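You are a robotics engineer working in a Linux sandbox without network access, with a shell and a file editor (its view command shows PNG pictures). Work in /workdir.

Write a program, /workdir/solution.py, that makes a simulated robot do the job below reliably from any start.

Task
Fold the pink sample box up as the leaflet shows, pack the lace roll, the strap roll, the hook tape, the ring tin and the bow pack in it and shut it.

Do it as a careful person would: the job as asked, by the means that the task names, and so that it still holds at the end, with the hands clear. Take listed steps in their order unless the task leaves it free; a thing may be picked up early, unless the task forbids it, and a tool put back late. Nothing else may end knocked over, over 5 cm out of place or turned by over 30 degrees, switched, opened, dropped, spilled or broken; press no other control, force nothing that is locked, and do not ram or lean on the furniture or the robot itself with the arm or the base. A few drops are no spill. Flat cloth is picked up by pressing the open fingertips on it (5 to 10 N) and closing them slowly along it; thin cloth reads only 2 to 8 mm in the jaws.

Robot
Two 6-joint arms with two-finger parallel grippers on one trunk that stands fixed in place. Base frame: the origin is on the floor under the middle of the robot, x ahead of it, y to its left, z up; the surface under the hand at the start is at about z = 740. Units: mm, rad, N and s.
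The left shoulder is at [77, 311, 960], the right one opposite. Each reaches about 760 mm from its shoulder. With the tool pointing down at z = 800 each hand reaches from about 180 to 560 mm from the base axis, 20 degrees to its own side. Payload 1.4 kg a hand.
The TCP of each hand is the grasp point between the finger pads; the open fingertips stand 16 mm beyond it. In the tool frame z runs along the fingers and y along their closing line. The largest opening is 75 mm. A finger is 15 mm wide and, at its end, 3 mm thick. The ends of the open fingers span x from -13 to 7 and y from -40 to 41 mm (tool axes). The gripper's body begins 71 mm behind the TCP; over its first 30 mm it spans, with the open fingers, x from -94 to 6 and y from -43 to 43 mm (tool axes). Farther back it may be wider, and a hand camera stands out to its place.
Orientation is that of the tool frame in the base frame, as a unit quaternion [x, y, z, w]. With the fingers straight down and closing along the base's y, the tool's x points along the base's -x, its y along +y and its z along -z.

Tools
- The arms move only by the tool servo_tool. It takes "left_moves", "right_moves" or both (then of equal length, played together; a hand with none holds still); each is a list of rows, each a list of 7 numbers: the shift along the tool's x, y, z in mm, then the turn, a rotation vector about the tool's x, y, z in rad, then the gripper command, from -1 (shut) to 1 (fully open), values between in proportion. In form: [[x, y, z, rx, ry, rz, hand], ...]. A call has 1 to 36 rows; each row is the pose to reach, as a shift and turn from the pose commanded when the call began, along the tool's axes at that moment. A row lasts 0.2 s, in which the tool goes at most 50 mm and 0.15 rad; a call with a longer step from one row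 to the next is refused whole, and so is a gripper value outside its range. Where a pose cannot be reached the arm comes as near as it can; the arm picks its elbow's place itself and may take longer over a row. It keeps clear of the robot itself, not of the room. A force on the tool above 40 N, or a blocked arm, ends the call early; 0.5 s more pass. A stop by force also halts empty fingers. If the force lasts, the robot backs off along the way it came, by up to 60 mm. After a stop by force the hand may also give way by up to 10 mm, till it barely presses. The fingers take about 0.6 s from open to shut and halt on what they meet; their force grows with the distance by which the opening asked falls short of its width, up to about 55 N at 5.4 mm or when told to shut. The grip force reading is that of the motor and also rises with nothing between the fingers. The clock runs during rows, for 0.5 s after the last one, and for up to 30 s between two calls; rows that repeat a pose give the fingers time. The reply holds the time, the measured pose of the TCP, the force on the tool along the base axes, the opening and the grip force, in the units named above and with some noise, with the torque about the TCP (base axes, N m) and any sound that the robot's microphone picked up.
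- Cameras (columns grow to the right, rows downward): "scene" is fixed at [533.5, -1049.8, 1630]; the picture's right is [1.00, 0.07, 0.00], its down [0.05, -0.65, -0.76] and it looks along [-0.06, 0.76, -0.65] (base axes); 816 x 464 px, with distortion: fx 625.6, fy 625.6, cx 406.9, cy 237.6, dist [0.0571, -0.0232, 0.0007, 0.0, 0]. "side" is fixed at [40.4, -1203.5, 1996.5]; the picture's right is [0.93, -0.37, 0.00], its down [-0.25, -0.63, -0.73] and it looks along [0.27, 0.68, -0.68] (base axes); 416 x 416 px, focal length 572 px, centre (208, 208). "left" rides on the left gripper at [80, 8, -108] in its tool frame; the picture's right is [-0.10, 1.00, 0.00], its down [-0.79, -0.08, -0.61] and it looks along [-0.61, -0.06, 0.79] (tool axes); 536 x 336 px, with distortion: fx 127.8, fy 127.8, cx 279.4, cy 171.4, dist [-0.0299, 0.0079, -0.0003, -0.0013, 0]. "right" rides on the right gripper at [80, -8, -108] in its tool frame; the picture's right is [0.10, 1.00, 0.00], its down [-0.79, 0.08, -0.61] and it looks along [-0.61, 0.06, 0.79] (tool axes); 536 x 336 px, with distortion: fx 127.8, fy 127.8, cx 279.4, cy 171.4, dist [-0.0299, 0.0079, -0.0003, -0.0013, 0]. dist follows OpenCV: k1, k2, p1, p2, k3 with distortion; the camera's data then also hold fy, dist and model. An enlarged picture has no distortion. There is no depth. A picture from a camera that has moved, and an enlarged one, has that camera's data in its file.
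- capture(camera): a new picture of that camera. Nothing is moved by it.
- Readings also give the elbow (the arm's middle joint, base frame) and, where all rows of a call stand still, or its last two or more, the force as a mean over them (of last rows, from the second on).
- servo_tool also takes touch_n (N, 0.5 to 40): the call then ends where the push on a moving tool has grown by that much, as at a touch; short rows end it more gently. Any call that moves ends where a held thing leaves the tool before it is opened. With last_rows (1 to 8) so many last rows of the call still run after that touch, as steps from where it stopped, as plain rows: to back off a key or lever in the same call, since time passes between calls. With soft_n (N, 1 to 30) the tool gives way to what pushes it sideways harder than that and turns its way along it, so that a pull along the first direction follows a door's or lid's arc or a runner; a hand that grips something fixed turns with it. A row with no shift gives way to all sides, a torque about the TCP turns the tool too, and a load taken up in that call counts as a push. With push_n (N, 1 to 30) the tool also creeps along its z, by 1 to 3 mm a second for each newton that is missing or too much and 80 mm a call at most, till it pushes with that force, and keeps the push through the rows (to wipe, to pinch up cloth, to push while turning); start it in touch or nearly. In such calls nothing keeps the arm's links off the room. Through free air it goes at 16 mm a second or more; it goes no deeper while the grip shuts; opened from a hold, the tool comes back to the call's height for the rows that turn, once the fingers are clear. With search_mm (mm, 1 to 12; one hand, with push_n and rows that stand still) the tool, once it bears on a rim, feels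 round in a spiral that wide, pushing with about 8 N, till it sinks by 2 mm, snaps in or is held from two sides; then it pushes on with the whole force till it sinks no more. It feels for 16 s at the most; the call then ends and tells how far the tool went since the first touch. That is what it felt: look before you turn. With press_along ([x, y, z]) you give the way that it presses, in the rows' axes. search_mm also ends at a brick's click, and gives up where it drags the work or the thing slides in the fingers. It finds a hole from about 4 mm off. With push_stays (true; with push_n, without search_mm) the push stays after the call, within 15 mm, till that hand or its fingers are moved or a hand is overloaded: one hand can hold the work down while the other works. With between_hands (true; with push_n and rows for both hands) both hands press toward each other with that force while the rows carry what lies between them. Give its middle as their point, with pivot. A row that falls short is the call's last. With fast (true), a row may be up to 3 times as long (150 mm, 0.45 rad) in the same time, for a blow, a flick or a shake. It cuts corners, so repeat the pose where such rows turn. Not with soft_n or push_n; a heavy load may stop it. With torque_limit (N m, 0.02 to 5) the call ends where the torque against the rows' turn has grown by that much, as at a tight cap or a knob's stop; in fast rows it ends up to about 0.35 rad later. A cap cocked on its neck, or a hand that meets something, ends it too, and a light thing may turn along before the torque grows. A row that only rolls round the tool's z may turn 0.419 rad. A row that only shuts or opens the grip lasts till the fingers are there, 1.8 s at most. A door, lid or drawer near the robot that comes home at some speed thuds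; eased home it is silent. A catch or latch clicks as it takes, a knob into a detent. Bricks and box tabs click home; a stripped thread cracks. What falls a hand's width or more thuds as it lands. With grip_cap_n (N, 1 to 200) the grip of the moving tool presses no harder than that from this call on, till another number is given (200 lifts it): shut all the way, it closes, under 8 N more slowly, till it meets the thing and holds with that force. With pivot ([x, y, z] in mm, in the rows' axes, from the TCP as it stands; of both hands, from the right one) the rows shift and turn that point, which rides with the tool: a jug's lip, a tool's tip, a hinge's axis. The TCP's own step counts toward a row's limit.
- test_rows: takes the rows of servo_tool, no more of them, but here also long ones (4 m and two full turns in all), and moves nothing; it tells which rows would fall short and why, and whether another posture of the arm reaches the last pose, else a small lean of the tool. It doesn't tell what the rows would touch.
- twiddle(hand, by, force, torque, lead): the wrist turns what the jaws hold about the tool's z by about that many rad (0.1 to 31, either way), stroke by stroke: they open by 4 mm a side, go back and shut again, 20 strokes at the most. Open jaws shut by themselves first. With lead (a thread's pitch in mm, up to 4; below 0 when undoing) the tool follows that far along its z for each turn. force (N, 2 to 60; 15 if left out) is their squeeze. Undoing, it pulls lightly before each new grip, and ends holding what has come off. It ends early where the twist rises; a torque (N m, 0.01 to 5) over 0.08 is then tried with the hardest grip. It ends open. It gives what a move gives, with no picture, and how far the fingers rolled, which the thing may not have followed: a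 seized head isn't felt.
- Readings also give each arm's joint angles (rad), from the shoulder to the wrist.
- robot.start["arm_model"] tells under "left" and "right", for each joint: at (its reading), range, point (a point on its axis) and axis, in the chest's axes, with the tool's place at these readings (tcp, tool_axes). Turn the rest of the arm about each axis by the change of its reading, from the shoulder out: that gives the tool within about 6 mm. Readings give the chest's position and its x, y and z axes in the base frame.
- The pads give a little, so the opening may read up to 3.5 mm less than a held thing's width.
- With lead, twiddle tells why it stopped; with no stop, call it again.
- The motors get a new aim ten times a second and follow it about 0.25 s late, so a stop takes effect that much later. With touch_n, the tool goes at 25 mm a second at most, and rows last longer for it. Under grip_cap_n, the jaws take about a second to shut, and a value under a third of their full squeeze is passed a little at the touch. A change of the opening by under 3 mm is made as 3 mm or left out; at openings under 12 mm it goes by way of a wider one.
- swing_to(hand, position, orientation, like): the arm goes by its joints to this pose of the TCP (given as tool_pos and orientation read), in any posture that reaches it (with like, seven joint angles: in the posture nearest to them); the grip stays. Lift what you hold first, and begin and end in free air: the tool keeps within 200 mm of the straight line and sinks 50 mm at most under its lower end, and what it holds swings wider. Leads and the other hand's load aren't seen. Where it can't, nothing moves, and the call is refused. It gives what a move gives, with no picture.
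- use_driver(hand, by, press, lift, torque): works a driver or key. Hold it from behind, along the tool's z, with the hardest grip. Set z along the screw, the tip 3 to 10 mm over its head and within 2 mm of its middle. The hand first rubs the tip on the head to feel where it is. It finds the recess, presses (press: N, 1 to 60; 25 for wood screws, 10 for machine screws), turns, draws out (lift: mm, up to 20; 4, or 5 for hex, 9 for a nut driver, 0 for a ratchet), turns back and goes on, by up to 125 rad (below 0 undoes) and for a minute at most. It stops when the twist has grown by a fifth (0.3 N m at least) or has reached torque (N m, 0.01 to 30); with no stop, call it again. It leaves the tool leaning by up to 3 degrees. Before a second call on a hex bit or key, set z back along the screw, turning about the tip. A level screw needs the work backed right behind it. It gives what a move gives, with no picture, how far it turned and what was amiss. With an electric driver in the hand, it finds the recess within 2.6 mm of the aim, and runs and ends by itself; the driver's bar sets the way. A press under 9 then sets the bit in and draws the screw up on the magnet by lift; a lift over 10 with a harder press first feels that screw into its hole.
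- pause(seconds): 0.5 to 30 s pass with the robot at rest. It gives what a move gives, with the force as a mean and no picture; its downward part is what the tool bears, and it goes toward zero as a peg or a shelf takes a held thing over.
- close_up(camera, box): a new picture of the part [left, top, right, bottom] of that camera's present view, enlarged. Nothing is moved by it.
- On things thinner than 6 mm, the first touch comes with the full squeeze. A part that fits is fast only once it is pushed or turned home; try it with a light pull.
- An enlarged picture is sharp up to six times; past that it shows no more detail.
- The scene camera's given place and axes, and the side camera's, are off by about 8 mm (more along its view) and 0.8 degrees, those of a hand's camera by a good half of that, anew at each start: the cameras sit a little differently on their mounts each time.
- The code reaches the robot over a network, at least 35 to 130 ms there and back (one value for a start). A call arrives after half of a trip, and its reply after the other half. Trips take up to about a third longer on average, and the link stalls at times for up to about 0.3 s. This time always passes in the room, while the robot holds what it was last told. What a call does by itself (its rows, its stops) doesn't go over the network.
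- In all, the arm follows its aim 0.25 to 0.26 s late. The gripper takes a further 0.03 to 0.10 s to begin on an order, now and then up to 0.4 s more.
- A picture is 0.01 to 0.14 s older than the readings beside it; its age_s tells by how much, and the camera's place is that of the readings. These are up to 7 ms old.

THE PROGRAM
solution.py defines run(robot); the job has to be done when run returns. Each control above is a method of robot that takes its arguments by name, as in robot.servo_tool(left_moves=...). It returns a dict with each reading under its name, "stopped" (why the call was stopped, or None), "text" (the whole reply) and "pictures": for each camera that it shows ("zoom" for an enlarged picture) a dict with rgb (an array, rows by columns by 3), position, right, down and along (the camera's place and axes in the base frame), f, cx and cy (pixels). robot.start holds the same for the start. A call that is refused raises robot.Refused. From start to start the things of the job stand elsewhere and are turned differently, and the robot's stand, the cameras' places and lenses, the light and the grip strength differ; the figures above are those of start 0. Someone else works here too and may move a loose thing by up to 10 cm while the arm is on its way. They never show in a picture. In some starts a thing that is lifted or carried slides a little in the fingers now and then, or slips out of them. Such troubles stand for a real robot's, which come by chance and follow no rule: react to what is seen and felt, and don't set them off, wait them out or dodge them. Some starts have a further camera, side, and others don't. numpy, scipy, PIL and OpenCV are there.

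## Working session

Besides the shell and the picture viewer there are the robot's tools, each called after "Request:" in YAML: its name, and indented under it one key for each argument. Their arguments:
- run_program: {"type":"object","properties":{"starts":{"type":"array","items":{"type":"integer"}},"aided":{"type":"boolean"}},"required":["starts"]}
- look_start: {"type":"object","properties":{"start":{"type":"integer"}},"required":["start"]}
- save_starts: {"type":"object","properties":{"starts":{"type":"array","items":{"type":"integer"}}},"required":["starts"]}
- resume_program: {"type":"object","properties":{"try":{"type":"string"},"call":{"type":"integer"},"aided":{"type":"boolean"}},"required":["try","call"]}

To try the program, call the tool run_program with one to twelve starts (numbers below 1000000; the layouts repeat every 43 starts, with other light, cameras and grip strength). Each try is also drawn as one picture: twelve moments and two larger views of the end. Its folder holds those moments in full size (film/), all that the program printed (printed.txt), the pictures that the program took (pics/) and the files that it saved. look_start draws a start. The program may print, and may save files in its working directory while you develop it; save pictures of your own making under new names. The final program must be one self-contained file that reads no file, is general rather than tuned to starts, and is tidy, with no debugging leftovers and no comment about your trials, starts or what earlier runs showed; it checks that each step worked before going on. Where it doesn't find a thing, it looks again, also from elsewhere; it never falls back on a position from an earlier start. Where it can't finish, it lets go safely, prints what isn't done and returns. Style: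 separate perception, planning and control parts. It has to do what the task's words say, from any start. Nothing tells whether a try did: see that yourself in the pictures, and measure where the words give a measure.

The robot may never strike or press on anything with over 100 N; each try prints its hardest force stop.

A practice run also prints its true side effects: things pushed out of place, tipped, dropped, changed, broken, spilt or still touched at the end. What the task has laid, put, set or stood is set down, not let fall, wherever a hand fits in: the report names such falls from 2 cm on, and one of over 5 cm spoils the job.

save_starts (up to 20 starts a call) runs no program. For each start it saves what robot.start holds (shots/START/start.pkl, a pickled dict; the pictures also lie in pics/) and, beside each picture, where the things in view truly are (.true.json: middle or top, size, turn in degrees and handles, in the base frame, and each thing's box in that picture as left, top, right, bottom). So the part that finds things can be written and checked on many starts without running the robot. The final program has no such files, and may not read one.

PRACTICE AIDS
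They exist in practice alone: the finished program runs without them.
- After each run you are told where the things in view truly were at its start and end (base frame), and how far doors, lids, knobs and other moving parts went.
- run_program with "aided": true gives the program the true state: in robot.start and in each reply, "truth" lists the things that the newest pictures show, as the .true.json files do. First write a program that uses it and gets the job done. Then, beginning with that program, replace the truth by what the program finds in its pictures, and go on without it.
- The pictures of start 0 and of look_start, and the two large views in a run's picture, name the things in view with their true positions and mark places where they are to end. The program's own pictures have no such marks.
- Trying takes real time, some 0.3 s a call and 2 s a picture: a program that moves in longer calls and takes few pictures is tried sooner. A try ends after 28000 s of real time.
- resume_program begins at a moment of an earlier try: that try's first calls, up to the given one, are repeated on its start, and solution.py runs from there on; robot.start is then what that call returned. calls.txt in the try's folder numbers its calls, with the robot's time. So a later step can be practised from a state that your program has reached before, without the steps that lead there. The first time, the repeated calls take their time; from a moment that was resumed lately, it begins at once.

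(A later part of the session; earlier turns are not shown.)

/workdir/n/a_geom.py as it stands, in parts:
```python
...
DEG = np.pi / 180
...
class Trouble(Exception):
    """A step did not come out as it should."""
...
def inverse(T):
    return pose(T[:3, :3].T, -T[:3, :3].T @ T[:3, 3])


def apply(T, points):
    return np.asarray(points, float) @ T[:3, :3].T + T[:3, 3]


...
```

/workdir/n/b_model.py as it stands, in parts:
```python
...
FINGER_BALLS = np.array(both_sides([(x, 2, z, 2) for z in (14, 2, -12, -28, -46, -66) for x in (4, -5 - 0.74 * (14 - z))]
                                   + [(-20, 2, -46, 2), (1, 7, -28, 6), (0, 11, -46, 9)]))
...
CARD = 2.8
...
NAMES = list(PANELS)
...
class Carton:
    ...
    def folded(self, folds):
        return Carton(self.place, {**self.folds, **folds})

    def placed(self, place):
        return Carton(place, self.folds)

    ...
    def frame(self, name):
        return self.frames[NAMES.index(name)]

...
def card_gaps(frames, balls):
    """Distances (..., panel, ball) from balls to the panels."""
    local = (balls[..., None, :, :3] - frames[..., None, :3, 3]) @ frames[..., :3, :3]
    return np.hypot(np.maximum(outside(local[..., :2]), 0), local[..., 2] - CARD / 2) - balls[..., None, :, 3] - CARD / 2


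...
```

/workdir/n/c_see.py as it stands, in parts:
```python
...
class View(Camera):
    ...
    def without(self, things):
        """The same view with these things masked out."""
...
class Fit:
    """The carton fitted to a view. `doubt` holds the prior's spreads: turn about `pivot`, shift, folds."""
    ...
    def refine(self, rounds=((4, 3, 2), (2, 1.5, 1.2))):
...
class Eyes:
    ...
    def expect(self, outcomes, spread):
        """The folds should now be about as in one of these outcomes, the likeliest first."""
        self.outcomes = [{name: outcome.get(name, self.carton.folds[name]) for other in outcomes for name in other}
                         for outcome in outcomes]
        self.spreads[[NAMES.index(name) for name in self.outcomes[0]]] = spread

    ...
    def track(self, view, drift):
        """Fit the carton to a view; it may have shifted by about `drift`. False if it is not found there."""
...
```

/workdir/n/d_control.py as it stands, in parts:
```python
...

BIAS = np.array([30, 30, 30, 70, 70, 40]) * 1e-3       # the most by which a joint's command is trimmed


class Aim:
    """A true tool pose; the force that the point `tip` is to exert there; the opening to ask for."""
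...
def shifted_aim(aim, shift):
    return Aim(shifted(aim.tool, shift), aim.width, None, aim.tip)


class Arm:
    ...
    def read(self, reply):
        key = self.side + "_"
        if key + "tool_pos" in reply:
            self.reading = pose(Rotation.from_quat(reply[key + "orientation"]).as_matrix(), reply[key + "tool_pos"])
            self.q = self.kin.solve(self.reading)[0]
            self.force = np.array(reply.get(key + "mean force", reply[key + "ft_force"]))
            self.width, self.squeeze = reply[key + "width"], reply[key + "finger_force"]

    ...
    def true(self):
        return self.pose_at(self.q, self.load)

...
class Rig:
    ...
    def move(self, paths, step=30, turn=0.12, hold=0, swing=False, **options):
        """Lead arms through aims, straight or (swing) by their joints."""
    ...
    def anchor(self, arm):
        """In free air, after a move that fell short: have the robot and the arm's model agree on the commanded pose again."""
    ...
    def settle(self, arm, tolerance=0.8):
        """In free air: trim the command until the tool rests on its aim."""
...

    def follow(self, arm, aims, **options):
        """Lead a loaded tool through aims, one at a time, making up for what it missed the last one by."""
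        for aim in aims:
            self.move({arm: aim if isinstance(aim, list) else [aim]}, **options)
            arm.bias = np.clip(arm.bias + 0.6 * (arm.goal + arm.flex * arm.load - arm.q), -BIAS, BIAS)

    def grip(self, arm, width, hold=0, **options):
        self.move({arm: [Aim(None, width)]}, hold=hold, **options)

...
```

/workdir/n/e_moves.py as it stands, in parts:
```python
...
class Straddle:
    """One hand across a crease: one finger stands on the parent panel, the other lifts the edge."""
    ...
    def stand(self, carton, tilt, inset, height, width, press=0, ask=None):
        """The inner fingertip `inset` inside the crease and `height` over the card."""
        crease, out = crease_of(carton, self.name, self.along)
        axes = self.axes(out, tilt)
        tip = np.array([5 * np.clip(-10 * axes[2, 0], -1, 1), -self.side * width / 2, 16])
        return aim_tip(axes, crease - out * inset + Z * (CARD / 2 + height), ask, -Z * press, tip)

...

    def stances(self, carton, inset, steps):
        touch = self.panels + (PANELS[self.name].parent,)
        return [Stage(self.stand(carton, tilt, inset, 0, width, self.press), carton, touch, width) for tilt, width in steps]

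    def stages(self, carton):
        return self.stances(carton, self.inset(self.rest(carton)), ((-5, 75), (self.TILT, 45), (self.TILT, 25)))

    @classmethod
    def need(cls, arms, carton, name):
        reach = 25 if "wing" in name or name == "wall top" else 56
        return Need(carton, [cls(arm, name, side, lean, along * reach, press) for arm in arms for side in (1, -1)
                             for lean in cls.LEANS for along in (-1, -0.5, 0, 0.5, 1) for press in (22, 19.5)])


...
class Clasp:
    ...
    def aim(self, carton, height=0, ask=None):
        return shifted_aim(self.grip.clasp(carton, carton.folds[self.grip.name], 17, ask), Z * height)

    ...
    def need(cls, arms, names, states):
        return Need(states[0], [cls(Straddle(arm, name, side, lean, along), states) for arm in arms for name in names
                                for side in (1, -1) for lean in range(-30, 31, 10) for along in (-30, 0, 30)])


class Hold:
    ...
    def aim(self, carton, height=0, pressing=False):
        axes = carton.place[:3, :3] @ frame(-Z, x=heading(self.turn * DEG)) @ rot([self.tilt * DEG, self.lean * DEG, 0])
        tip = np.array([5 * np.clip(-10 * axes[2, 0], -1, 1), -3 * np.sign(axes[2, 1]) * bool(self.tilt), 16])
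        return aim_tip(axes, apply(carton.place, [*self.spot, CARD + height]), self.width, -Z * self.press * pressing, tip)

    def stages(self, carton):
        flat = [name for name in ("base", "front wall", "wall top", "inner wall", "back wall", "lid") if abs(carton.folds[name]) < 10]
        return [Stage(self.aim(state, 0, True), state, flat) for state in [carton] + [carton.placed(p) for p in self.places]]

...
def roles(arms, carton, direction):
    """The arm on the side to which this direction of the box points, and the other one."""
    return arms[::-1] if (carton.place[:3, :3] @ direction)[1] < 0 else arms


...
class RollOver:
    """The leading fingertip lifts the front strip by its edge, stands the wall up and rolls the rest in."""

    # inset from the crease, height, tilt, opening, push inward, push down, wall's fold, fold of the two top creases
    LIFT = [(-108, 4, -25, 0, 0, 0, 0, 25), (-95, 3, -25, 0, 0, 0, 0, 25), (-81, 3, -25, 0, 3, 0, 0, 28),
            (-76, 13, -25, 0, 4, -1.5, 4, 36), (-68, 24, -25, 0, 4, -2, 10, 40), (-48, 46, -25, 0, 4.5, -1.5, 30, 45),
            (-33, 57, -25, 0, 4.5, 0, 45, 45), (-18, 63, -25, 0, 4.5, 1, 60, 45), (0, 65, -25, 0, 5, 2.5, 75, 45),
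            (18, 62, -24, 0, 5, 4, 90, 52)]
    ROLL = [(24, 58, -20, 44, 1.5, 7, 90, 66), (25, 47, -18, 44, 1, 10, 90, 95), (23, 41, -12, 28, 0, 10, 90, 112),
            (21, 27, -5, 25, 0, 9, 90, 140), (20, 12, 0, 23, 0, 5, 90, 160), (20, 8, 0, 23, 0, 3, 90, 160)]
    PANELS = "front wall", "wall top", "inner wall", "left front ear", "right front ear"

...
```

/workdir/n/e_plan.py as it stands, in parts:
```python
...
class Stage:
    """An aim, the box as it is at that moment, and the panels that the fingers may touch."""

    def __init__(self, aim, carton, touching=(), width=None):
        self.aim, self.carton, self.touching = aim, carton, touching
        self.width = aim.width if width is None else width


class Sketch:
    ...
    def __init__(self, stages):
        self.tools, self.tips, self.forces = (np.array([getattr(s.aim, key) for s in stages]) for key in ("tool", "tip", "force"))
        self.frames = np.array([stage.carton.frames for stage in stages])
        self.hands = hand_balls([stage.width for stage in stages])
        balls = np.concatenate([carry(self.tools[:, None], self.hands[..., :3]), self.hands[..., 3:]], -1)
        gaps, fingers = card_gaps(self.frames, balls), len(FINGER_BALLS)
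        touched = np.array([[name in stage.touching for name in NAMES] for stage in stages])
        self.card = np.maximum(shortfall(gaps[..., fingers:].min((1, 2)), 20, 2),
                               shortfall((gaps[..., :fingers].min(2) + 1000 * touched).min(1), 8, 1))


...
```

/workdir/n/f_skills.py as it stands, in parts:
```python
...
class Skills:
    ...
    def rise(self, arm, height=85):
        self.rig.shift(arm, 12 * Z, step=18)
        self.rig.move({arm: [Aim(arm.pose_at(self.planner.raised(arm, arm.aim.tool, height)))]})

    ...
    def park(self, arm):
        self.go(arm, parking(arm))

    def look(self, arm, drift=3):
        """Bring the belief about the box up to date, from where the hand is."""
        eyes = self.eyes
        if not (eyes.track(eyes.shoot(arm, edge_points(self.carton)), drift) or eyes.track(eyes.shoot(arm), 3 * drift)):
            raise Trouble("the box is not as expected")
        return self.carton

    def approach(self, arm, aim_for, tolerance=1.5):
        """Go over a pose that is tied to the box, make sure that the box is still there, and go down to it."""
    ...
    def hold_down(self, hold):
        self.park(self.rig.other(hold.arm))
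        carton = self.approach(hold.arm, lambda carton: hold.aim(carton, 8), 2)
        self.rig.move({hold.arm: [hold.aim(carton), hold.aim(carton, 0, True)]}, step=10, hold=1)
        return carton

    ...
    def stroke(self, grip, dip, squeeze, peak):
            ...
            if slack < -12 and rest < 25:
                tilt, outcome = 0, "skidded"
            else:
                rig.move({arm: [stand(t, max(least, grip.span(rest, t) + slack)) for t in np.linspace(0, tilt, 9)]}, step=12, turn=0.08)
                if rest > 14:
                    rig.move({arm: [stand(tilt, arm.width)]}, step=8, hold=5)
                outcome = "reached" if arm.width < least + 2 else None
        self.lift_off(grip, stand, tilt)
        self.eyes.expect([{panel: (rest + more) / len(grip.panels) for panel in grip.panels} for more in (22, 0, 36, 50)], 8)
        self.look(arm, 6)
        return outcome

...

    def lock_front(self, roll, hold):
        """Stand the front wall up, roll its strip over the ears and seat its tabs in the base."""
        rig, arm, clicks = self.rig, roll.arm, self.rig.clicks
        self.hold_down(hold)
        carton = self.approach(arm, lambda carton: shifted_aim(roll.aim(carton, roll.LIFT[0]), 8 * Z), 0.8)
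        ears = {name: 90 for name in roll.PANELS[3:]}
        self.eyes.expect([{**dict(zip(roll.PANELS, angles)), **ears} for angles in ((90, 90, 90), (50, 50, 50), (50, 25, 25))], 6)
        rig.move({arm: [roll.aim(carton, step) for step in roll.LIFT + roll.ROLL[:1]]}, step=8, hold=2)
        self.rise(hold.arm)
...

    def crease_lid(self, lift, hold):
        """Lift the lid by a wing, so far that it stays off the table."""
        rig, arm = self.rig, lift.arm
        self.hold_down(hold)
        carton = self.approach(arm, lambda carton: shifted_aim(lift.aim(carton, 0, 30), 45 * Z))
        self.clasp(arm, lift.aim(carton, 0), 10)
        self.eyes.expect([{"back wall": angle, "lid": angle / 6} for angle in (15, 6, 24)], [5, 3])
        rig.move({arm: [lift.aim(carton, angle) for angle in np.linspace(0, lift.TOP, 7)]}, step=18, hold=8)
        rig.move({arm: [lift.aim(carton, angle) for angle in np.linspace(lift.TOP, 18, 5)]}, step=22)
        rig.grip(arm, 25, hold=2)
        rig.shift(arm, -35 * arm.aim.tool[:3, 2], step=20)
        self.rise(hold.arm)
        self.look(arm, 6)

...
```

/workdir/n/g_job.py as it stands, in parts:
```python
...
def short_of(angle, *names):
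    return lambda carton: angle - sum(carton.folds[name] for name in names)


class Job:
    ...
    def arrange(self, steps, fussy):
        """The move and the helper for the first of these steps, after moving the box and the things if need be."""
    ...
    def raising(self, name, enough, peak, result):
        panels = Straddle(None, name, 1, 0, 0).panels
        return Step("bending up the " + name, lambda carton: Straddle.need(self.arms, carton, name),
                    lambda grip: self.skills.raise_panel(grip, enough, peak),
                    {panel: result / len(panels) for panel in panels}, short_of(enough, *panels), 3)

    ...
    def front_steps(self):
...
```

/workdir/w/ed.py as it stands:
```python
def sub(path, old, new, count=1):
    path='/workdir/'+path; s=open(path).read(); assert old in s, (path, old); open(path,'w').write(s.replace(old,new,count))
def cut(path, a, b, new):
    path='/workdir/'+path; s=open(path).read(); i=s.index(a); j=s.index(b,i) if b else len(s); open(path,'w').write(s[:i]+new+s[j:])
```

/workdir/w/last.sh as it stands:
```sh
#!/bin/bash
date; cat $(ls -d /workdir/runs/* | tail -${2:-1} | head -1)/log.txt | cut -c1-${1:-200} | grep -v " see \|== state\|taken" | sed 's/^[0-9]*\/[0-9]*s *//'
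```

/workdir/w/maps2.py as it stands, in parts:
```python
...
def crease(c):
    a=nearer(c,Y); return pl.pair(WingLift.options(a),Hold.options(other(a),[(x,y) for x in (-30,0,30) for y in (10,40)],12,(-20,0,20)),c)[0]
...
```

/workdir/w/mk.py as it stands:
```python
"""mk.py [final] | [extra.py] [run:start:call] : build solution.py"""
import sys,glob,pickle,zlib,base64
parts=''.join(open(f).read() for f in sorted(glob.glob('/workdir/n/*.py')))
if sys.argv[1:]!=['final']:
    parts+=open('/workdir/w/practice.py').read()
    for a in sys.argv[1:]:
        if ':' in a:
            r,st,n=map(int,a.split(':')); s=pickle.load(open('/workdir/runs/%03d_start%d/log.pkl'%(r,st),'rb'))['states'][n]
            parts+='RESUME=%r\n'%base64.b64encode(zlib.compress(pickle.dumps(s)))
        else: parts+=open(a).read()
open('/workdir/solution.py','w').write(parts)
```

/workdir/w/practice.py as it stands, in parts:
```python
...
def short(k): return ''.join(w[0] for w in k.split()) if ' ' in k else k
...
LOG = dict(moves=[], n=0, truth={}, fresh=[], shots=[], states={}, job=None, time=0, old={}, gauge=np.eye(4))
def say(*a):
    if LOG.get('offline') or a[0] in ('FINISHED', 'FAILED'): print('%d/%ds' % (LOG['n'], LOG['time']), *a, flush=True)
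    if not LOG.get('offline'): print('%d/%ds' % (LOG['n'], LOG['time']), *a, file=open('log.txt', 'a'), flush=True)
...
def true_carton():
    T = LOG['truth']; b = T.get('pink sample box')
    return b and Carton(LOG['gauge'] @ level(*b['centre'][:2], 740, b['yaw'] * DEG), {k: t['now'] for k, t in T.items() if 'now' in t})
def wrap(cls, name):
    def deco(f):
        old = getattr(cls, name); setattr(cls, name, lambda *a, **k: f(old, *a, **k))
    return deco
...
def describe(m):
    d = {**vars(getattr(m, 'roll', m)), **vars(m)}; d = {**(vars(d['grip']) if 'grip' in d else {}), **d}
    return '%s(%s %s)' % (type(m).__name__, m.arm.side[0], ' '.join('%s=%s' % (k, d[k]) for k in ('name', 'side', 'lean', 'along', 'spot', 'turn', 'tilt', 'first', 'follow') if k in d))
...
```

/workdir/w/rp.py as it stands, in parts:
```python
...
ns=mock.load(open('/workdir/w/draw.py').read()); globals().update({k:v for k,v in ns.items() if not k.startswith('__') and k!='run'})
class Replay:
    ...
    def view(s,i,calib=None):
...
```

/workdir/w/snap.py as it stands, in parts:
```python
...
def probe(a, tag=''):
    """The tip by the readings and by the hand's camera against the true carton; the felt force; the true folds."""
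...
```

```bash
cd /workdir; cat > w/z2.py <<'EOF'

LIFT = [(-108, 4, -25, 0, 0, 0), (-97, 3, -25, 0, 0, 0), (-88, 4, -25, 0, 4, 0), (-81, 17, -25, 0, 4.6, 0), (-72, 30, -25, 0, 4.3, -0.5), (-60, 43, -25, 0, 4, -1),
        (-46, 53, -25, 0, 4, -1), (-31, 60, -25, 0, 4, 0), (-15, 64, -25, 0, 4, 1), (4, 64, -18, 0, 3.7, 2.5), (22, 59, -6, 0, 3, 4)]
CATCH = [(23, 58, -6, 46, 2.7, 4.5), (24, 53, -27, 46, 2.5, 6), (24, 51, -26, 35, 2, 6.5)]
ROLL = [(24, 45, -20, 31, 1.5, 8), (23, 39, -12, 28, 1, 9), (21, 27, -4, 25, 0, 9), (20, 12, 0, 23, 0, 5), (20, 8, 0, 23, 0, 3)]
def main(job):
    sk, rig = job.skills, job.rig
    steps = job.front_steps()[-1:]
    roll, hold = job.arrange(steps, 0); arm = roll.arm; LOG['watch'] = [arm]
    say(describe(roll), describe(hold))
    sk.hold_down(hold)
    carton = sk.approach(arm, lambda carton: shifted_aim(roll.aim(carton, LIFT[0]), 8 * Z), 0.8)
    for part in (LIFT[:5], LIFT[5:7], LIFT[7:9], LIFT[9:]):
        rig.move({arm: [roll.aim(carton, step) for step in part]}, step=8); probe(arm)
    for a, b, n in zip(LIFT[-1:] + CATCH, CATCH, (7, 4, 4)):
        rig.move({arm: [roll.aim(carton, step) for step in np.linspace(a, b, n)[1:]]}, step=8); probe(arm, 'catch')
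    sk.rise(hold.arm); sk.park(hold.arm); probe(arm, 'parked')
    for a, b in zip(CATCH[-1:] + ROLL, ROLL):
        rig.move({arm: [roll.aim(carton, b)]}, step=8); probe(arm)
    for squeeze in (25, 40, 200):
        if arm.width > 14:
            rig.move({arm: [roll.aim(carton, (12, 10, 0, 15, 0, 1), 0)]}, step=8, hold=4, grip_cap_n=squeeze); probe(arm, 'shut')
EOF
python3 - <<'EOF'
import sys; sys.path.insert(0,'w')
from ed import *
sub('n/e_plan.py','''    def __init__(self, aim, carton, touching=(), width=None):
        self.aim, self.carton, self.touching = aim, carton, touching
''','''    def __init__(self, aim, carton, touching=(), width=None, margin=0):
        self.aim, self.carton, self.touching, self.margin = aim, carton, touching, margin
''')
sub('n/e_plan.py','''        gaps, fingers = card_gaps(self.frames, balls), len(FINGER_BALLS)
''','''        gaps = card_gaps(self.frames, balls) - np.array([stage.margin for stage in stages])[:, None, None]
        fingers = len(FINGER_BALLS)
''')
sub('n/e_moves.py','''        return [Stage(self.aim(state, 0, True), state, flat) for state in [carton] + [carton.placed(p) for p in self.places]]''',
'''        return [Stage(self.aim(state, 0, True), state, flat, margin=self.press / 2)
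                for state in [carton] + [carton.placed(place) for place in self.places]]''')
EOF
python3 w/mk.py w/snap.py w/z2.py 61:0:399
```

```text
(no output)
```

Request:
resume_program:
  try: "061_start0"
  call: 399
  aided: true

```text
start 0: the program ran to its end; ended at 716 s after 37 calls; force stops 0; side effects: trim box front is still touched; trim box inner is still touched; picture: runs/066_start0/film.png
truly, at the start (base frame, mm): pink sample box middle [466.0, 69.0, 741.0], turned -167.0 degrees; lace roll middle [466.0, 343.0, 752.0], turned 137.0 degrees; pink sample box inside top [467.0, 67.0, 743.0], turned -167.0 degrees; strap roll middle [613.0, 293.0, 749.0], turned 169.0 degrees; hook tape middle [696.0, -281.0, 754.0], turned 41.0 degrees; ring tin middle [546.0, -323.0, 750.0], turned -33.0 degrees; bow pack middle [530.0, -407.0, 751.0], turned -65.0 degrees; pink sample box right lid wing middle [400.0, -158.0, 741.0], turned to 0.0 degrees (shut 90.0, open 0.0); pink sample box right back ear middle [368.0, -60.0, 741.0], turned to 0.0 degrees (shut 90.0, open 0.0); pink sample box lid middle [511.0, -130.0, 741.0], turned to 0.0 degrees (shut 90.0, open 0.0); pink sample box lid flap middle [532.0, -222.0, 741.0], turned to 0.0 degrees (shut 90.0, open 0.0); pink sample box back wall middle [489.0, -33.0, 741.0], turned to -0.0 degrees (shut 90.0, open 0.0); pink sample box right side middle [345.0, 41.0, 741.0], turned to 0.0 degrees (shut 90.0, open 0.0); pink sample box inner wall middle [432.0, 220.0, 741.0], turned to 0.0 degrees (shut 90.0, open 0.0); pink sample box left lid wing middle [623.0, -107.0, 741.0], turned to 0.0 degrees (shut 90.0, open 0.0); pink sample box wall top middle [438.0, 196.0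, 741.0], turned to -0.0 degrees (shut 90.0, open 0.0)
truly, at the end (base frame, mm): pink sample box middle [385.0, 59.0, 742.0], turned 168.0 degrees; lace roll middle [466.0, 343.0, 752.0], turned 137.0 degrees; pink sample box inside top [385.0, 57.0, 743.0], turned 168.0 degrees; strap roll middle [613.0, 293.0, 749.0], turned 169.0 degrees; hook tape middle [696.0, -281.0, 754.0], turned 41.0 degrees; ring tin middle [546.0, -323.0, 750.0], turned -33.0 degrees; bow pack middle [530.0, -407.0, 751.0], turned -65.0 degrees; pink sample box wall top middle [401.0, 137.0, 787.0], turned to 96.6 degrees (shut 90.0, open 0.0); pink sample box inner wall middle [398.0, 119.0, 770.0], turned to 42.9 degrees (shut 90.0, open 0.0); pink sample box front wall middle [402.0, 140.0, 765.0], turned to 88.0 degrees (shut 90.0, open 0.0); pink sample box right front ear middle [330.0, 150.0, 765.0], turned to 89.5 degrees (shut 90.0, open 0.0); pink sample box left front ear middle [473.0, 121.0, 765.0], turned to 89.5 degrees (shut 90.0, open 0.0); pink sample box right side middle [286.0, 79.0, 765.0], turned to 90.0 degrees (shut 90.0, open 0.0); pink sample box left side middle [485.0, 39.0, 765.0], turned to 90.0 degrees (shut 90.0, open 0.0); pink sample box right back ear middle [295.0, -4.0, 764.0], turned to 86.9 degrees (shut 90.0, open 0.0); pink sample box left back ear middle [444.0, -35.0, 764.0], turned to 85.7 degrees (shut 90.0, open 0.0)
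truly, parts that move: pink sample box right lid wing turns from 90 (shut) to 0 (open) degrees: 0 at the start, 0 to 0.1 on the way, 0.1 at the end; pink sample box right back ear turns from 90 (shut) to 0 (open) degrees: 0 at the start, 0 to 86.9 on the way, 86.9 at the end; pink sample box lid turns from 90 (shut) to 0 (open) degrees: 0 at the start, 0 to 0 on the way, -0 at the end; pink sample box lid flap turns from 90 (shut) to 0 (open) degrees: 0 at the start, 0 to 0 on the way, 0 at the end; pink sample box back wall turns from 90 (shut) to 0 (open) degrees: -0 at the start, -0 to -0 on the way, 0 at the end; pink sample box right side turns from 90 (shut) to 0 (open) degrees: 0 at the start, 0 to 90 on the way, 90 at the end; pink sample box inner wall turns from 90 (shut) to 0 (open) degrees: 0 at the start, -0.4 to 42.9 on the way, 42.9 at the end; pink sample box left lid wing turns from 90 (shut) to 0 (open) degrees: 0 at the start, 0 to 0.1 on the way, 0.1 at the end
436/716s FAILED finding the blank and the things Slip('a move fell short: stopped in row 2 (left hand): the held thing left the tool; the commanded pose is now the measured one')
```

```bash
cd /workdir; w/last.sh; python3 w/mk.py w/snap.py w/z2.py 61:8:414
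```

```text
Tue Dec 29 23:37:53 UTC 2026
RollOver(l name=front wall side=1 lean=0 along=-20) Hold(r lean=0 spot=(-20, 35) turn=0 tilt=-25)
aim [-71  30] read [-70  34] cam [-71  35] F [ 4.5 -1.6] w0/42 fw=6 wt=44 iw=9 rs=88 rfe=81 rbe=87 ls=85 lfe=70 lbe=86 box=(385, 72, 170)
aim [-45  53] read [-45  56] cam [-46  58] F [ 4.3 -0.9] w0/42 fw=26 wt=51 iw=10 ls=84 lfe=71
aim [-14  64] read [-14  67] cam [-17  70] F [ 4.4 -3.1] w0/43 fw=48 wt=60 rfe=83 ls=79 lfe=77
aim [23 59] read [31 61] cam [29 62] F [ 1.3 -4.7] w0/42 fw=86 wt=62 rs=84 rfe=92 ls=80
catch aim [24 58] read [37 59] cam [38 61] F [-0.4 -4.1] w46/1 fw=89 wt=64 rfe=96 ls=82 lfe=102
catch aim [25 53] read [35 56] cam [36 57] F [-0.6 -5.4] w46/2 fw=85 wt=73 iw=11 rfe=91 ls=84 lfe=97
catch aim [25 51] read [29 49] cam [33 49] F [-0. -5.] w36/4 fw=83 wt=83 iw=12 rfe=90 ls=87 lfe=94
parked aim [25 51] read [28 49] cam [25 50] F [ 0.1 -5.1] w36/3 fw=82 wt=86 iw=10 rs=88 rfe=89 ls=88 lfe=93
aim [24 45] read [26 44] cam [24 44] F [ 0.4 -7.4] w33/1 fw=83 wt=94 iw=11 rs=90 ls=90 lfe=91 box=(385, 71, 170)
aim [24 39] read [26 39] cam [22 39] F [ 0.3 -9. ] w29/7 fw=84 wt=88 iw=30 lfe=90 box=(385, 72, 170)
NOTE ['stopped in row 2 (left hand): the held thing left the tool; the commanded pose is now the measured one']
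FAILED finding the blank and the things Slip('a move fell short: stopped in row 2 (left hand): the held thing left the tool; the commanded pose is now the measured one')
```

Request:
resume_program:
  try: "061_start8"
  call: 414
  aided: true

```text
start 8: the program ran to its end; ended at 785 s after 47 calls; force stops 0; side effects: trim box roll is still touched; picture: runs/067_start8/film.png
truly, at the start (base frame, mm): pink sample box middle [437.0, 170.0, 741.0], turned 17.0 degrees; lace roll middle [688.0, 434.0, 752.0], turned 0.0 degrees; pink sample box inside top [436.0, 172.0, 743.0], turned 17.0 degrees; strap roll middle [524.0, 506.0, 749.0], turned -83.0 degrees; hook tape middle [338.0, -212.0, 754.0], turned -118.0 degrees; ring tin middle [365.0, -137.0, 750.0], turned -81.0 degrees; bow pack middle [412.0, -317.0, 751.0], turned -5.0 degrees; pink sample box left back ear middle [288.0, 232.0, 741.0], turned to 0.0 degrees (shut 90.0, open 0.0); pink sample box left side middle [318.0, 133.0, 741.0], turned to 0.0 degrees (shut 90.0, open 0.0); pink sample box back wall middle [406.0, 270.0, 741.0], turned to -0.0 degrees (shut 90.0, open 0.0); pink sample box left front ear middle [350.0, 31.0, 741.0], turned to -0.0 degrees (shut 90.0, open 0.0); pink sample box left lid wing middle [266.0, 333.0, 741.0], turned to 0.0 degrees (shut 90.0, open 0.0); pink sample box lid middle [376.0, 364.0, 741.0], turned to -0.0 degrees (shut 90.0, open 0.0); pink sample box front wall middle [468.0, 71.0, 741.0], turned to -0.0 degrees (shut 90.0, open 0.0); pink sample box right back ear middle [524.0, 306.0, 741.0], turned to 0.0 degrees (shut 90.0, open 0.0); pink sample box wall top middle [476.0, 46.0, 741.0], turned to -0.0 degrees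 (shut 90.0, open 0.0)
truly, at the end (base frame, mm): pink sample box middle [359.0, 18.0, 742.0], turned 9.0 degrees; lace roll middle [688.0, 434.0, 752.0], turned 0.0 degrees; pink sample box inside top [359.0, 20.0, 743.0], turned 9.0 degrees; strap roll middle [524.0, 506.0, 749.0], turned -83.0 degrees; hook tape middle [323.0, -333.0, 754.0], turned -138.0 degrees; ring tin middle [502.0, -303.0, 750.0], turned -121.0 degrees; bow pack middle [412.0, -317.0, 751.0], turned -5.0 degrees; pink sample box wall top middle [372.0, -60.0, 787.0], turned to 85.1 degrees (shut 90.0, open 0.0); pink sample box inner wall middle [368.0, -35.0, 787.0], turned to 6.5 degrees (shut 90.0, open 0.0); pink sample box front wall middle [372.0, -63.0, 764.0], turned to 89.2 degrees (shut 90.0, open 0.0); pink sample box right front ear middle [444.0, -46.0, 765.0], turned to 92.8 degrees (shut 90.0, open 0.0); pink sample box left front ear middle [299.0, -71.0, 765.0], turned to 89.7 degrees (shut 90.0, open 0.0); pink sample box right side middle [460.0, 34.0, 764.0], turned to 88.6 degrees (shut 90.0, open 0.0); pink sample box left side middle [258.0, 2.0, 764.0], turned to 88.9 degrees (shut 90.0, open 0.0); pink sample box right back ear middle [422.0, 109.0, 765.0], turned to 86.5 degrees (shut 90.0, open 0.0); pink sample box left back ear middle [271.0, 84.0, 764.0], turned to 86.7 degrees (shut 90.0, open 0.0)
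truly, parts that move: pink sample box left back ear turns from 90 (shut) to 0 (open) degrees: 0 at the start, 0 to 86.8 on the way, 86.7 at the end; pink sample box left side turns from 90 (shut) to 0 (open) degrees: 0 at the start, 0 to 91.6 on the way, 88.9 at the end; pink sample box back wall turns from 90 (shut) to 0 (open) degrees: -0 at the start, -0 to -0 on the way, 0 at the end; pink sample box left front ear turns from 90 (shut) to 0 (open) degrees: -0 at the start, -0 to 104.1 on the way, 89.7 at the end; pink sample box left lid wing turns from 90 (shut) to 0 (open) degrees: 0 at the start, 0 to 0.1 on the way, 0.1 at the end; pink sample box lid turns from 90 (shut) to 0 (open) degrees: -0 at the start, -0 to -0 on the way, 0 at the end; pink sample box front wall turns from 90 (shut) to 0 (open) degrees: -0 at the start, -0 to 91.7 on the way, 89.2 at the end; pink sample box right back ear turns from 90 (shut) to 0 (open) degrees: 0 at the start, 0 to 86.5 on the way, 86.5 at the end
461/785s FINISHED
```

```bash
cd /workdir; w/last.sh
```

```text
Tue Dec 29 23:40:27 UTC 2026
RollOver(r name=front wall side=-1 lean=-8 along=0) Hold(l lean=12 spot=(0, 35) turn=210 tilt=0)
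aim [-72  32] read [-67  36] cam [-68  35] F [ 4. -1.] w0/0 fw=8 wt=45 iw=9 rs=80 rfe=68 rbe=86 ls=85 lfe=80 lbe=87 box=(351, 16, 10)
aim [-46  55] read [-44  57] cam [-46  57] F [3.9 0.1] w0/0 fw=28 wt=50 iw=11
aim [-15  66] read [-9 70] cam [-11  70] F [ 3.4 -2.2] w0/0 fw=57 wt=53 rfe=78 ls=83 lfe=83
aim [22 60] read [32 63] cam [30 64] F [ 1.6 -4.6] w0/0 fw=92 wt=54 rfe=107 ls=82 lfe=100
catch aim [23 59] read [39 63] cam [39 62] F [ 0.  -3.9] w46/1 wt=58 iw=13 lfe=102
catch aim [24 54] read [39 61] cam [37 61] F [-0.9 -5.7] w47/2 wt=59 rfe=108 lfe=103
catch aim [24 52] read [34 56] cam [30 55] F [-0.1 -6.1] w35/4 wt=63 iw=15 ls=83
parked aim [24 52] read [34 56] cam [30 55] F [-0.2 -6. ] w35/3 wt=65 iw=13 rs=83 ls=84 lfe=104
aim [23 46] read [31 54] cam [28 53] F [  1.1 -10.3] w31/2 wt=66 iw=16 rs=84 box=(351, 17, 10)
aim [22 40] read [30 53] cam [26 52] F [  1.7 -14. ] w28/2 fw=91 wt=67 iw=18 ls=85
aim [20 28] read [28 47] cam [25 46] F [  1.  -17.5] w26/5 wt=80 rs=89 rfe=107 ls=89
aim [19 13] read [26 43] cam [24 44] F [  1.5 -19.1] w25/10 wt=86 rs=92 rfe=106 ls=91
aim [19  9] read [25 43] cam [23 44] F [  2.  -18.8] w25/10 
shut aim [11 11] read [19 43] cam [18 44] F [  1.6 -16.3] w22/21 rfe=105 lfe=103
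shut aim [11 11] read [18 44] cam [16 45] F [  2.3 -17.1] w17/31 wt=87 iw=19 rfe=104 ls=92
shut aim [10 11] read [14 48] cam [12 49] F [  2.6 -18.6] w0/45 fw=89 wt=85 iw=6 rs=89 rfe=93 ls=89 lfe=90 box=(352, 19, 10)
FINISHED
```

```bash
cd /workdir; python3 - <<'EOF'
import sys; sys.path.insert(0,'w')
from ed import *
cut('n/d_control.py','    def follow(self','    def grip(self','''    def knead(self, arm, aims, **options):
        """A move in which the card may come off a finger, which the robot takes for a loss and stops at."""
        for _ in range(3):
            with contextlib.suppress(Slip):
                return self.move({arm: aims}, **options)
            aims = aims[-1:]

''')
sub('n/d_control.py','''BIAS = np.array([30, 30, 30, 70, 70, 40]) * 1e-3       # the most by which a joint's command is trimmed


''','')
cut('n/e_moves.py','    # inset from the crease, height, tilt, opening, push inward','    @classmethod\n    def need(cls, arms, carton):\n        arm, helper = roles(arms, carton, -Y)','''    # inset from the crease, height, tilt, opening, push inward, push down; the wall's fold and the strip's
    LIFT = [(-88, 4, -25, 0, 4, 0, 0, 27), (-81, 17, -25, 0, 4.6, 0, 0, 42), (-72, 30, -25, 0, 4.3, -0.5, 6, 53),
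            (-60, 43, -25, 0, 4, -1, 14, 59), (-46, 53, -25, 0, 4, -1, 26, 61), (-31, 61, -25, 0, 4, 0, 37, 63),
            (-14, 66, -25, 0, 3.8, 1.3, 50, 65), (6, 67, -18, 0, 3.2, 2.6, 66, 66), (28, 63, -6, 0, 1.8, 4.2, 87, 68)]
    # The jaws open over the strip, and the outer finger comes down behind the wall.
    CATCH = [(31, 62, -6, 50, 1.2, 4.2, 88, 70), (33, 55, -25, 50, 0.8, 5.5, 86, 80), (34, 52, -24, 44, 0.6, 6, 86, 84)]
    ROLL = [(36, 44, -18, 42, 0.5, 8), (34, 33, -10, 39, 0.5, 10), (29, 23, -3, 34, 0, 10), (23, 14, 0, 27, 0, 7), (20, 9, 0, 23, 0, 3)]
    PANELS = "front wall", "wall top", "inner wall", "left front ear", "right front ear"

    def __init__(self, arm, side, lean, along):
        self.arm, self.grip = arm, Straddle(arm, "front wall", side, lean, along)
        self.dislike = self.grip.dislike + abs(along) / 100

    def aim(self, carton, step, ask=None):
        inset, height, tilt, width, inward, down = step[:6]
        aim = self.grip.stand(carton, tilt, inset, height - CARD, width, ask=width if ask is None else ask)
        aim.force = inward * carton.place[:3, 1] - down * Z
        return aim

    def from_rest(self, carton):
        """The lift's steps from where the strip's edge rests now; a strip that is folded more takes a lower arc."""
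        wall, strip = carton.folds["front wall"], carton.folds["wall top"] + carton.folds["inner wall"]
        _, y, z = apply(inverse(carton.place) @ carton.frame("inner wall"), PANELS["inner wall"].edge)
        inset, height, scale = y - PANELS["front wall"].crease[1], max(3, z - 17), 1 - max(0, strip - 60) / 160
        return [(inset - gap, height, -25, 0, 0, 0, wall, strip) for gap in (20, 8)] + \\
            [(step[0] * scale, step[1] * scale, *step[2:]) for step in self.LIFT if step[0] * scale > inset or step[6] > 80]

    def stages(self, carton):
        steps = self.from_rest(carton)
        return [Stage(self.aim(carton, step), carton.folded({"front wall": step[6], "wall top": step[7], "inner wall": 0}), self.PANELS)
                for step in steps[1:-2:3] + steps[-1:] + self.CATCH[1:2]]

''')
cut('n/f_skills.py','    def lock_front(self','    def crease_lid(self','''    def stand_front(self, roll, hold):
        """Stand the front wall up by its strip and catch it between the fingers."""
        rig, arm = self.rig, roll.arm
        self.hold_down(hold)
        carton = self.approach(arm, lambda carton: shifted_aim(roll.aim(carton, roll.from_rest(carton)[0]), 8 * Z), 0.8)
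        self.eyes.expect([dict(zip(roll.PANELS, angles))
                          for angles in ((86, 74, 10, 95, 95), (0, 40, 0), (15, 108, 9), (14, 55, 0), (45, 60, 0))], [6, 8, 2, 5, 5])
        steps = roll.from_rest(carton)
        rig.move({arm: [roll.aim(carton, step) for step in steps]}, step=8)
        for first, last, rows in zip(steps[-1:] + roll.CATCH, roll.CATCH, (7, 3, 3)):
            rig.knead(arm, [roll.aim(carton, step) for step in np.linspace(first, last, rows + 1)[1:]], step=8)
        self.rise(hold.arm)
        self.park(hold.arm)
        if self.look(arm).folds["front wall"] < 65:
            raise Trouble("the wall has got away")
        return carton

    def lock_front(self, roll, hold):
        """Stand the front wall up, roll its strip over the ears and seat its tabs in the base."""
        rig, arm, clicks = self.rig, roll.arm, self.rig.clicks
        carton = self.stand_front(roll, hold)
        self.eyes.expect([dict(zip(roll.PANELS, angles)) for angles in ((90,) * 5, (55, 60, 2, 82, 82), (60, 65, 45, 85, 85))], 5)
        for step in roll.ROLL:
            rig.knead(arm, [roll.aim(carton, step)], step=8)
        if apply(arm.true(), arm.aim.tip)[2] > self.room.height + 28:
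            raise Trouble("the strip has caught on an ear")
        for squeeze in (25, 40, 200):
            if arm.width > 14:
                rig.knead(arm, [roll.aim(carton, (12, 10, 0, 15, 0, 1), 0)], step=8, hold=4, grip_cap_n=squeeze)
        if not 5 < arm.width < 14:
            raise Trouble("the inner wall has not gone home")
        for squeeze in (10, 12, 14, 16):
            rig.move({arm: [roll.aim(carton, (8, 12, 0, 10, 0, 0), 28)] * 2 + [roll.aim(carton, (17, 32, 0, 28, 0, 0))]}, step=15, hold=1)
            rig.grip(arm, 0, hold=4, grip_cap_n=squeeze)
            rig.knead(arm, [roll.aim(carton, (8, 12, 0, 10, 0, 22), 0)], step=8, hold=3)
            if rig.clicks >= clicks + 2:
                break
        rig.knead(arm, [roll.aim(carton, (8, 8, 0, 10, 0, 0), 0), roll.aim(carton, (17, 8, 0, 28, 0, 0))], step=15, hold=1)
        rig.move({arm: [roll.aim(carton, (17, 75, 0, 28, 0, 0))]}, step=20, hold=1)
        rig.anchor(arm)
        carton = self.look(arm, 6)
        if carton.folds["front wall"] > 80:
            rig.move({arm: [roll.aim(carton, (3, 58, 0, 0, 0, 0))]}, step=15, hold=3, grip_cap_n=10)
            rig.settle(arm)
            rig.move({arm: [roll.aim(carton, (3, 48, 0, 0, 0, press)) for press in (0, 22)]}, step=8, hold=3)
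        self.rise(arm)
        self.look(arm)

''')
sub('n/f_skills.py','''self.eyes.expect([{panel: (rest + more) / len(grip.panels) for panel in grip.panels} for more in (22, 0, 36, 50)], 8)''','''self.eyes.expect([{grip.name: rest + more} for more in (22, 0, 36, 50)], 8)''')
sub('n/g_job.py','''                    {panel: result / len(panels) for panel in panels}, short_of(enough, *panels), 3)''','''                    {name: result}, short_of(enough, *panels), 3)''')
EOF
cat > w/z3.py <<'EOF'

@wrap(Rig, 'knead')
def _(old, self, arm, aims, **k):
    old(self, arm, aims, **k); probe(arm)
def main(job):
    job.eyes.carton = job.carton.folded({'wall top': job.carton.folds['wall top'] + job.carton.folds['inner wall'], 'inner wall': 0})
    job.skills.lock_front(*job.arrange(job.front_steps()[-1:], 0))
EOF
python3 w/mk.py w/snap.py w/z3.py 61:8:414
```

```text
(no output)
```

Request:
resume_program:
  try: "061_start8"
  call: 414
  aided: true

```text
start 8: the program ran to its end; ended at 802 s after 52 calls; force stops 0; side effects: none; picture: runs/068_start8/film.png
truly, at the start (base frame, mm): pink sample box middle [437.0, 170.0, 741.0], turned 17.0 degrees; lace roll middle [688.0, 434.0, 752.0], turned 0.0 degrees; pink sample box inside top [436.0, 172.0, 743.0], turned 17.0 degrees; strap roll middle [524.0, 506.0, 749.0], turned -83.0 degrees; hook tape middle [338.0, -212.0, 754.0], turned -118.0 degrees; ring tin middle [365.0, -137.0, 750.0], turned -81.0 degrees; bow pack middle [412.0, -317.0, 751.0], turned -5.0 degrees; pink sample box left back ear middle [288.0, 232.0, 741.0], turned to 0.0 degrees (shut 90.0, open 0.0); pink sample box left side middle [318.0, 133.0, 741.0], turned to 0.0 degrees (shut 90.0, open 0.0);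 pink sample box back wall middle [406.0, 270.0, 741.0], turned to -0.0 degrees (shut 90.0, open 0.0); pink sample box left front ear middle [350.0, 31.0, 741.0], turned to -0.0 degrees (shut 90.0, open 0.0); pink sample box left lid wing middle [266.0, 333.0, 741.0], turned to 0.0 degrees (shut 90.0, open 0.0); pink sample box lid middle [376.0, 364.0, 741.0], turned to -0.0 degrees (shut 90.0, open 0.0); pink sample box front wall middle [468.0, 71.0, 741.0], turned to -0.0 degrees (shut 90.0, open 0.0); pink sample box right back ear middle [524.0, 306.0, 741.0], turned to 0.0 degrees (shut 90.0, open 0.0); pink sample box wall top middle [476.0, 46.0, 741.0], turned to -0.0 degrees (shut 90.0, open 0.0)
truly, at the end (base frame, mm): pink sample box middle [358.0, 16.0, 742.0], turned 10.0 degrees; lace roll middle [688.0, 434.0, 752.0], turned 0.0 degrees; pink sample box inside top [358.0, 18.0, 743.0], turned 10.0 degrees; strap roll middle [524.0, 506.0, 749.0], turned -83.0 degrees; hook tape middle [323.0, -333.0, 754.0], turned -138.0 degrees; ring tin middle [502.0, -303.0, 750.0], turned -121.0 degrees; bow pack middle [412.0, -317.0, 751.0], turned -5.0 degrees; pink sample box wall top middle [371.0, -61.0, 787.0], turned to 83.3 degrees (shut 90.0, open 0.0); pink sample box inner wall middle [371.0, -58.0, 765.0], turned to 95.7 degrees (shut 90.0, open 0.0); pink sample box front wall middle [372.0, -65.0, 764.0], turned to 89.4 degrees (shut 90.0, open 0.0); pink sample box right front ear middle [444.0, -49.0, 765.0], turned to 89.6 degrees (shut 90.0, open 0.0); pink sample box left front ear middle [299.0, -73.0, 765.0], turned to 89.6 degrees (shut 90.0, open 0.0); pink sample box right side middle [459.0, 33.0, 764.0], turned to 88.8 degrees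 (shut 90.0, open 0.0); pink sample box left side middle [258.0, -1.0, 764.0], turned to 88.8 degrees (shut 90.0, open 0.0); pink sample box right back ear middle [420.0, 107.0, 764.0], turned to 86.5 degrees (shut 90.0, open 0.0); pink sample box left back ear middle [269.0, 82.0, 764.0], turned to 86.7 degrees (shut 90.0, open 0.0)
truly, parts that move: pink sample box left back ear turns from 90 (shut) to 0 (open) degrees: 0 at the start, 0 to 86.8 on the way, 86.7 at the end; pink sample box left side turns from 90 (shut) to 0 (open) degrees: 0 at the start, 0 to 90.2 on the way, 88.8 at the end; pink sample box back wall turns from 90 (shut) to 0 (open) degrees: -0 at the start, -0 to -0 on the way, 0 at the end; pink sample box left front ear turns from 90 (shut) to 0 (open) degrees: -0 at the start, -0 to 103 on the way, 89.6 at the end; pink sample box left lid wing turns from 90 (shut) to 0 (open) degrees: 0 at the start, 0 to 0.1 on the way, 0.1 at the end; pink sample box lid turns from 90 (shut) to 0 (open) degrees: -0 at the start, -0 to -0 on the way, 0 at the end; pink sample box front wall turns from 90 (shut) to 0 (open) degrees: -0 at the start, -0 to 91.8 on the way, 89.4 at the end; pink sample box right back ear turns from 90 (shut) to 0 (open) degrees: 0 at the start, 0 to 86.5 on the way, 86.5 at the end
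466/801s FINISHED
```

```bash
cd /workdir; w/last.sh; grep " see " runs/068*/log.txt | cut -c1-170
```

```text
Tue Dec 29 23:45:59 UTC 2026
>> lock_front RollOver(r name=front wall side=-1 lean=-8 along=0) Hold(l lean=12 spot=(-20, 35) turn=240 tilt=0) cost 2.7
aim [33 63] read [40 63] cam [38 63] F [-0.1 -3.4] w50/0 fw=92 wt=58 iw=13 rs=80 rfe=107 rbe=86 ls=82 lfe=102 lbe=87 box=(351, 16, 10)
aim [35 56] read [41 61] cam [39 60] F [-0.  -6.4] w51/2 wt=59 iw=14 rfe=108 lfe=103
aim [36 53] read [42 58] cam [38 57] F [ 0.2 -7.2] w45/2 wt=63 iw=15 rfe=109 ls=84
aim [38 45] read [42 47] cam [38 46] F [ 0.  -8.1] w42/2 fw=91 wt=78 iw=18 rs=89 rfe=108 ls=88 lfe=102
aim [36 34] read [40 40] cam [36 38] F [  0.8 -12.1] w40/1 wt=88 iw=20 rs=92 rfe=102 ls=90 lfe=96
aim [36 24] read [38 26] cam [35 26] F [ -0.1 -10.4] w34/1 fw=90 wt=98 iw=42 rs=90 rfe=91 lfe=91 box=(351, 11, 10)
aim [31 15] read [28 10] cam [25  8] F [-0.1 -4.5] w26/2 iw=58 rfe=90 lfe=90 box=(351, 10, 10)
aim [25 10] read [24 10] cam [21  9] F [ 0.2 -2.8] w24/12 fw=89 wt=96 iw=62 box=(350, 13, 11)
aim [14 11] read [15 13] cam [12 12] F [ 0.1 -1.8] w17/21 wt=77 iw=92 rs=88 ls=88 box=(350, 16, 11)
aim [13 11] read [13 11] cam [10  9] F [ 0.1 -0.8] w9/35 fw=90 wt=72 iw=108 box=(351, 17, 11)
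NOTE ['heard: click, click']
aim [ 9 13] read [10 30] cam [ 8 33] F [  0.6 -30.3] w9/33 wt=81 iw=100 rs=89 ls=89
aim [18  9] read [21 20] cam [20 20] F [ 0.4 -4.9] w28/0 fw=89 wt=80 iw=99
FINISHED
417/736s  see l  0.99/126/0.06 (353 15 9) wt=23 rs=78 rfe=70 rbe=85 ls=85 lfe=81 lbe=86 | err [ 2.4 -0.4  0.3] -0.3 rfe:+2 0.0s
421/744s  see r  1.00/157/0.01 (351 17 9)  | err [0.7 2.1 0.9] -0.1 iw:-2 0.1s
436/768s  see r  0.97/145/0.01 (351 16 9) fw=86 wt=73 iw=10 rfe=95 lfe=96 | err [ 0.4  0.9 -1.4] -0.2 fw:-5 wt:+8 iw:-5 rs:-4 rfe:-14 lfe:-7 0.2s
458/790s  see r  0.97/119/0.01 (354 18 9) fw=90 wt=90 iw=90 rs=83 rfe=90 lfe=90 | err [ 2.9  2.  -1.6] -0.7 wt:+10 iw:-9 rs:-6 ls:-2 0.1s
466/801s  see r  0.99/128/0.01 (352 18 10) ls=88 | err [ 1.4  1.9 -0.6] -0.7 wt:+7 iw:-6 rs:-4 0.0s
```

```bash
cd /workdir; cat w/draw.py | head -30; cat > w/tk.py <<'EOF'
"""tk.py run start [from to]: redo the logged looks; list fold errors of panels in view"""
exec(open('/workdir/w/rp.py').read())
import time
run=int(sys.argv[1]); lo,hi=(int(sys.argv[3]),int(sys.argv[4])) if len(sys.argv)>3 else (0,9999)
LOG['offline']=True; ns['say']=lambda *a:None
for st in sys.argv[2].split(','):
    R=Replay(run,int(st)); bad=[]; n=0; t0=time.process_time(); last=None
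    for i,x in enumerate(R.shots):
        if 'drift' not in x or not lo<=x['n']<=hi: continue
        v=R.view(i); e=R.eyes; prior=dict(e.carton.folds); ok=e.track(v,x['drift']); t=true_carton(); n+=1
        f=Fit(v.without(e.room.things),t,np.r_[[2*DEG]*3,[8]*3,[0.3]*len(NAMES)],v.tool[:3,3]).refine()
        c=e.carton; d={k:c.folds[k]-t.folds[k] for k in NAMES}; d['wall top']+=d.pop('inner wall')
        sup=dict(zip(NAMES,f.support)); sup['wall top']=sup['inner wall']
        out=' '.join('%s%+.0f(%.0f,%d)'%(short(k),a,t.folds[k],sup[k]) for k,a in d.items() if abs(a)>3.5 and sup[k]>3)
        if out or not ok: bad.append('%d%s %s'%(x['n'],'' if ok else ' BAD',out))
    print('start',st,n,'looks',len(bad),'off; %.1fs a look:'%((time.process_time()-t0)/n),'; '.join(bad))
EOF
export OMP_NUM_THREADS=1; (python3 w/tk.py 61 0 0 450; python3 w/tk.py 61 3 0 430) > w/o1.txt 2>&1 & (python3 w/tk.py 61 8 0 470; python3 w/tk.py 61 5 0 510) > w/o2.txt 2>&1; wait; cat w/o1.txt w/o2.txt | cut -c1-1800
```

```text
def overlay(view,cartons,scale=1):
    im=np.clip(view.rgb*1.3,0,255).astype(np.uint8).copy(); im[view.free==0]//=2
    for c,col in zip(cartons,[(0,255,0),(0,160,255),(255,255,0)]):
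        if c is None: continue
        p=EDGES[:,0].astype(int); P=carry(c.frames[p],np.c_[EDGES[:,1:3],np.full(len(EDGES),CARD/2)]); u,d=view.project(P)
        hit=cast_rays(c,view.camera[:3,3],P-view.camera[:3,3])[0]
        for (a,b),z,h,k in zip(u,d,hit,p):
            if z>30 and abs(a)<2000 and abs(b)<2000 and h in(k,-1): cv2.circle(im,(int(round(a)),int(round(b))),1 if col[2]==0 and col[0]==0 else 0,col,-1)
    return cv2.resize(im,(int(536*scale),int(336*scale)),interpolation=cv2.INTER_AREA)
def sheet(ims,cols,labels=None):
    ims=[i.copy() for i in ims]
    for i,l in zip(ims,labels or []): cv2.putText(i,str(l),(4,14),0,0.45,(255,255,0),1)
    while len(ims)%cols: ims.append(ims[0]*0)
    cv2.imwrite('/workdir/w/m.png',np.vstack([np.hstack(ims[i:i+cols]) for i in range(0,len(ims),cols)])[...,::-1])
start 0 51 looks 11 off; 0.2s a look: 81 rs-16(21,26); 96 rs-7(35,26); 100 rs-7(35,26); 141 rbe-7(0,7); 157 rbe-6(-1,19); 161 rbe-5(-1,17); 251 lbe-4(1,9); 432 wt-9(55,18) rfe+5(85,12) lfe+8(82,3); 436 fw+6(44,7) lfe+8(82,3); 440 rfe+9(85,5); 449 fw+4(44,7)
start 3 39 looks 7 off; 0.2s a look: 120 rbe-6(1,9); 187 ls-10(20,12); 197 ls-4(30,26); 224 lbe-7(0,11); 420 rfe+8(83,8); 424 fw+4(46,4) lfe+8(82,3); 429 fw+4(46,7)
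start 8 47 looks 14 off; 0.2s a look: 80 ls+5(6,12); 90 ls+4(22,26); 158 rs-6(10,9); 232 rs+7(79,26) rfe-7(0,14); 237 rs+5(79,26) rfe-4(0,15); 242 rfe-4(0,12); 417 rfe+4(68,11); 422 rs-10(92,24) lbe+5(80,4); 447 wt+26(23,31) rfe+21(68,6) lbe+5(80,6); 451 fw+45(-0,7) wt+77(23,19) lfe+10(80,3) lbe+4(80,5); 455 wt-32(43,20) rfe+22(68,6); 459 fw+16(-0,7) wt-19(43,19) rfe+10(68,13); 464 fw+8(0,4) wt-24(43,27) rs-4(80,16); 469 fw+10(-0,7) wt-15(43,18) rs-12(92,26)
start 5 57 looks 9 off; 0.2s a look: 78 rs-6(13,16); 85 rs-12(20,26); 261 ls-10(15,26); 270 ls-5(15,26); 272 ls-5(15,26); 488 rfe+7(84,3); 492 wt+8(51,28) lfe+6(84,3); 496 wt+6(51,10); 500 wt+5(51,21) lfe+7(84,3)
```

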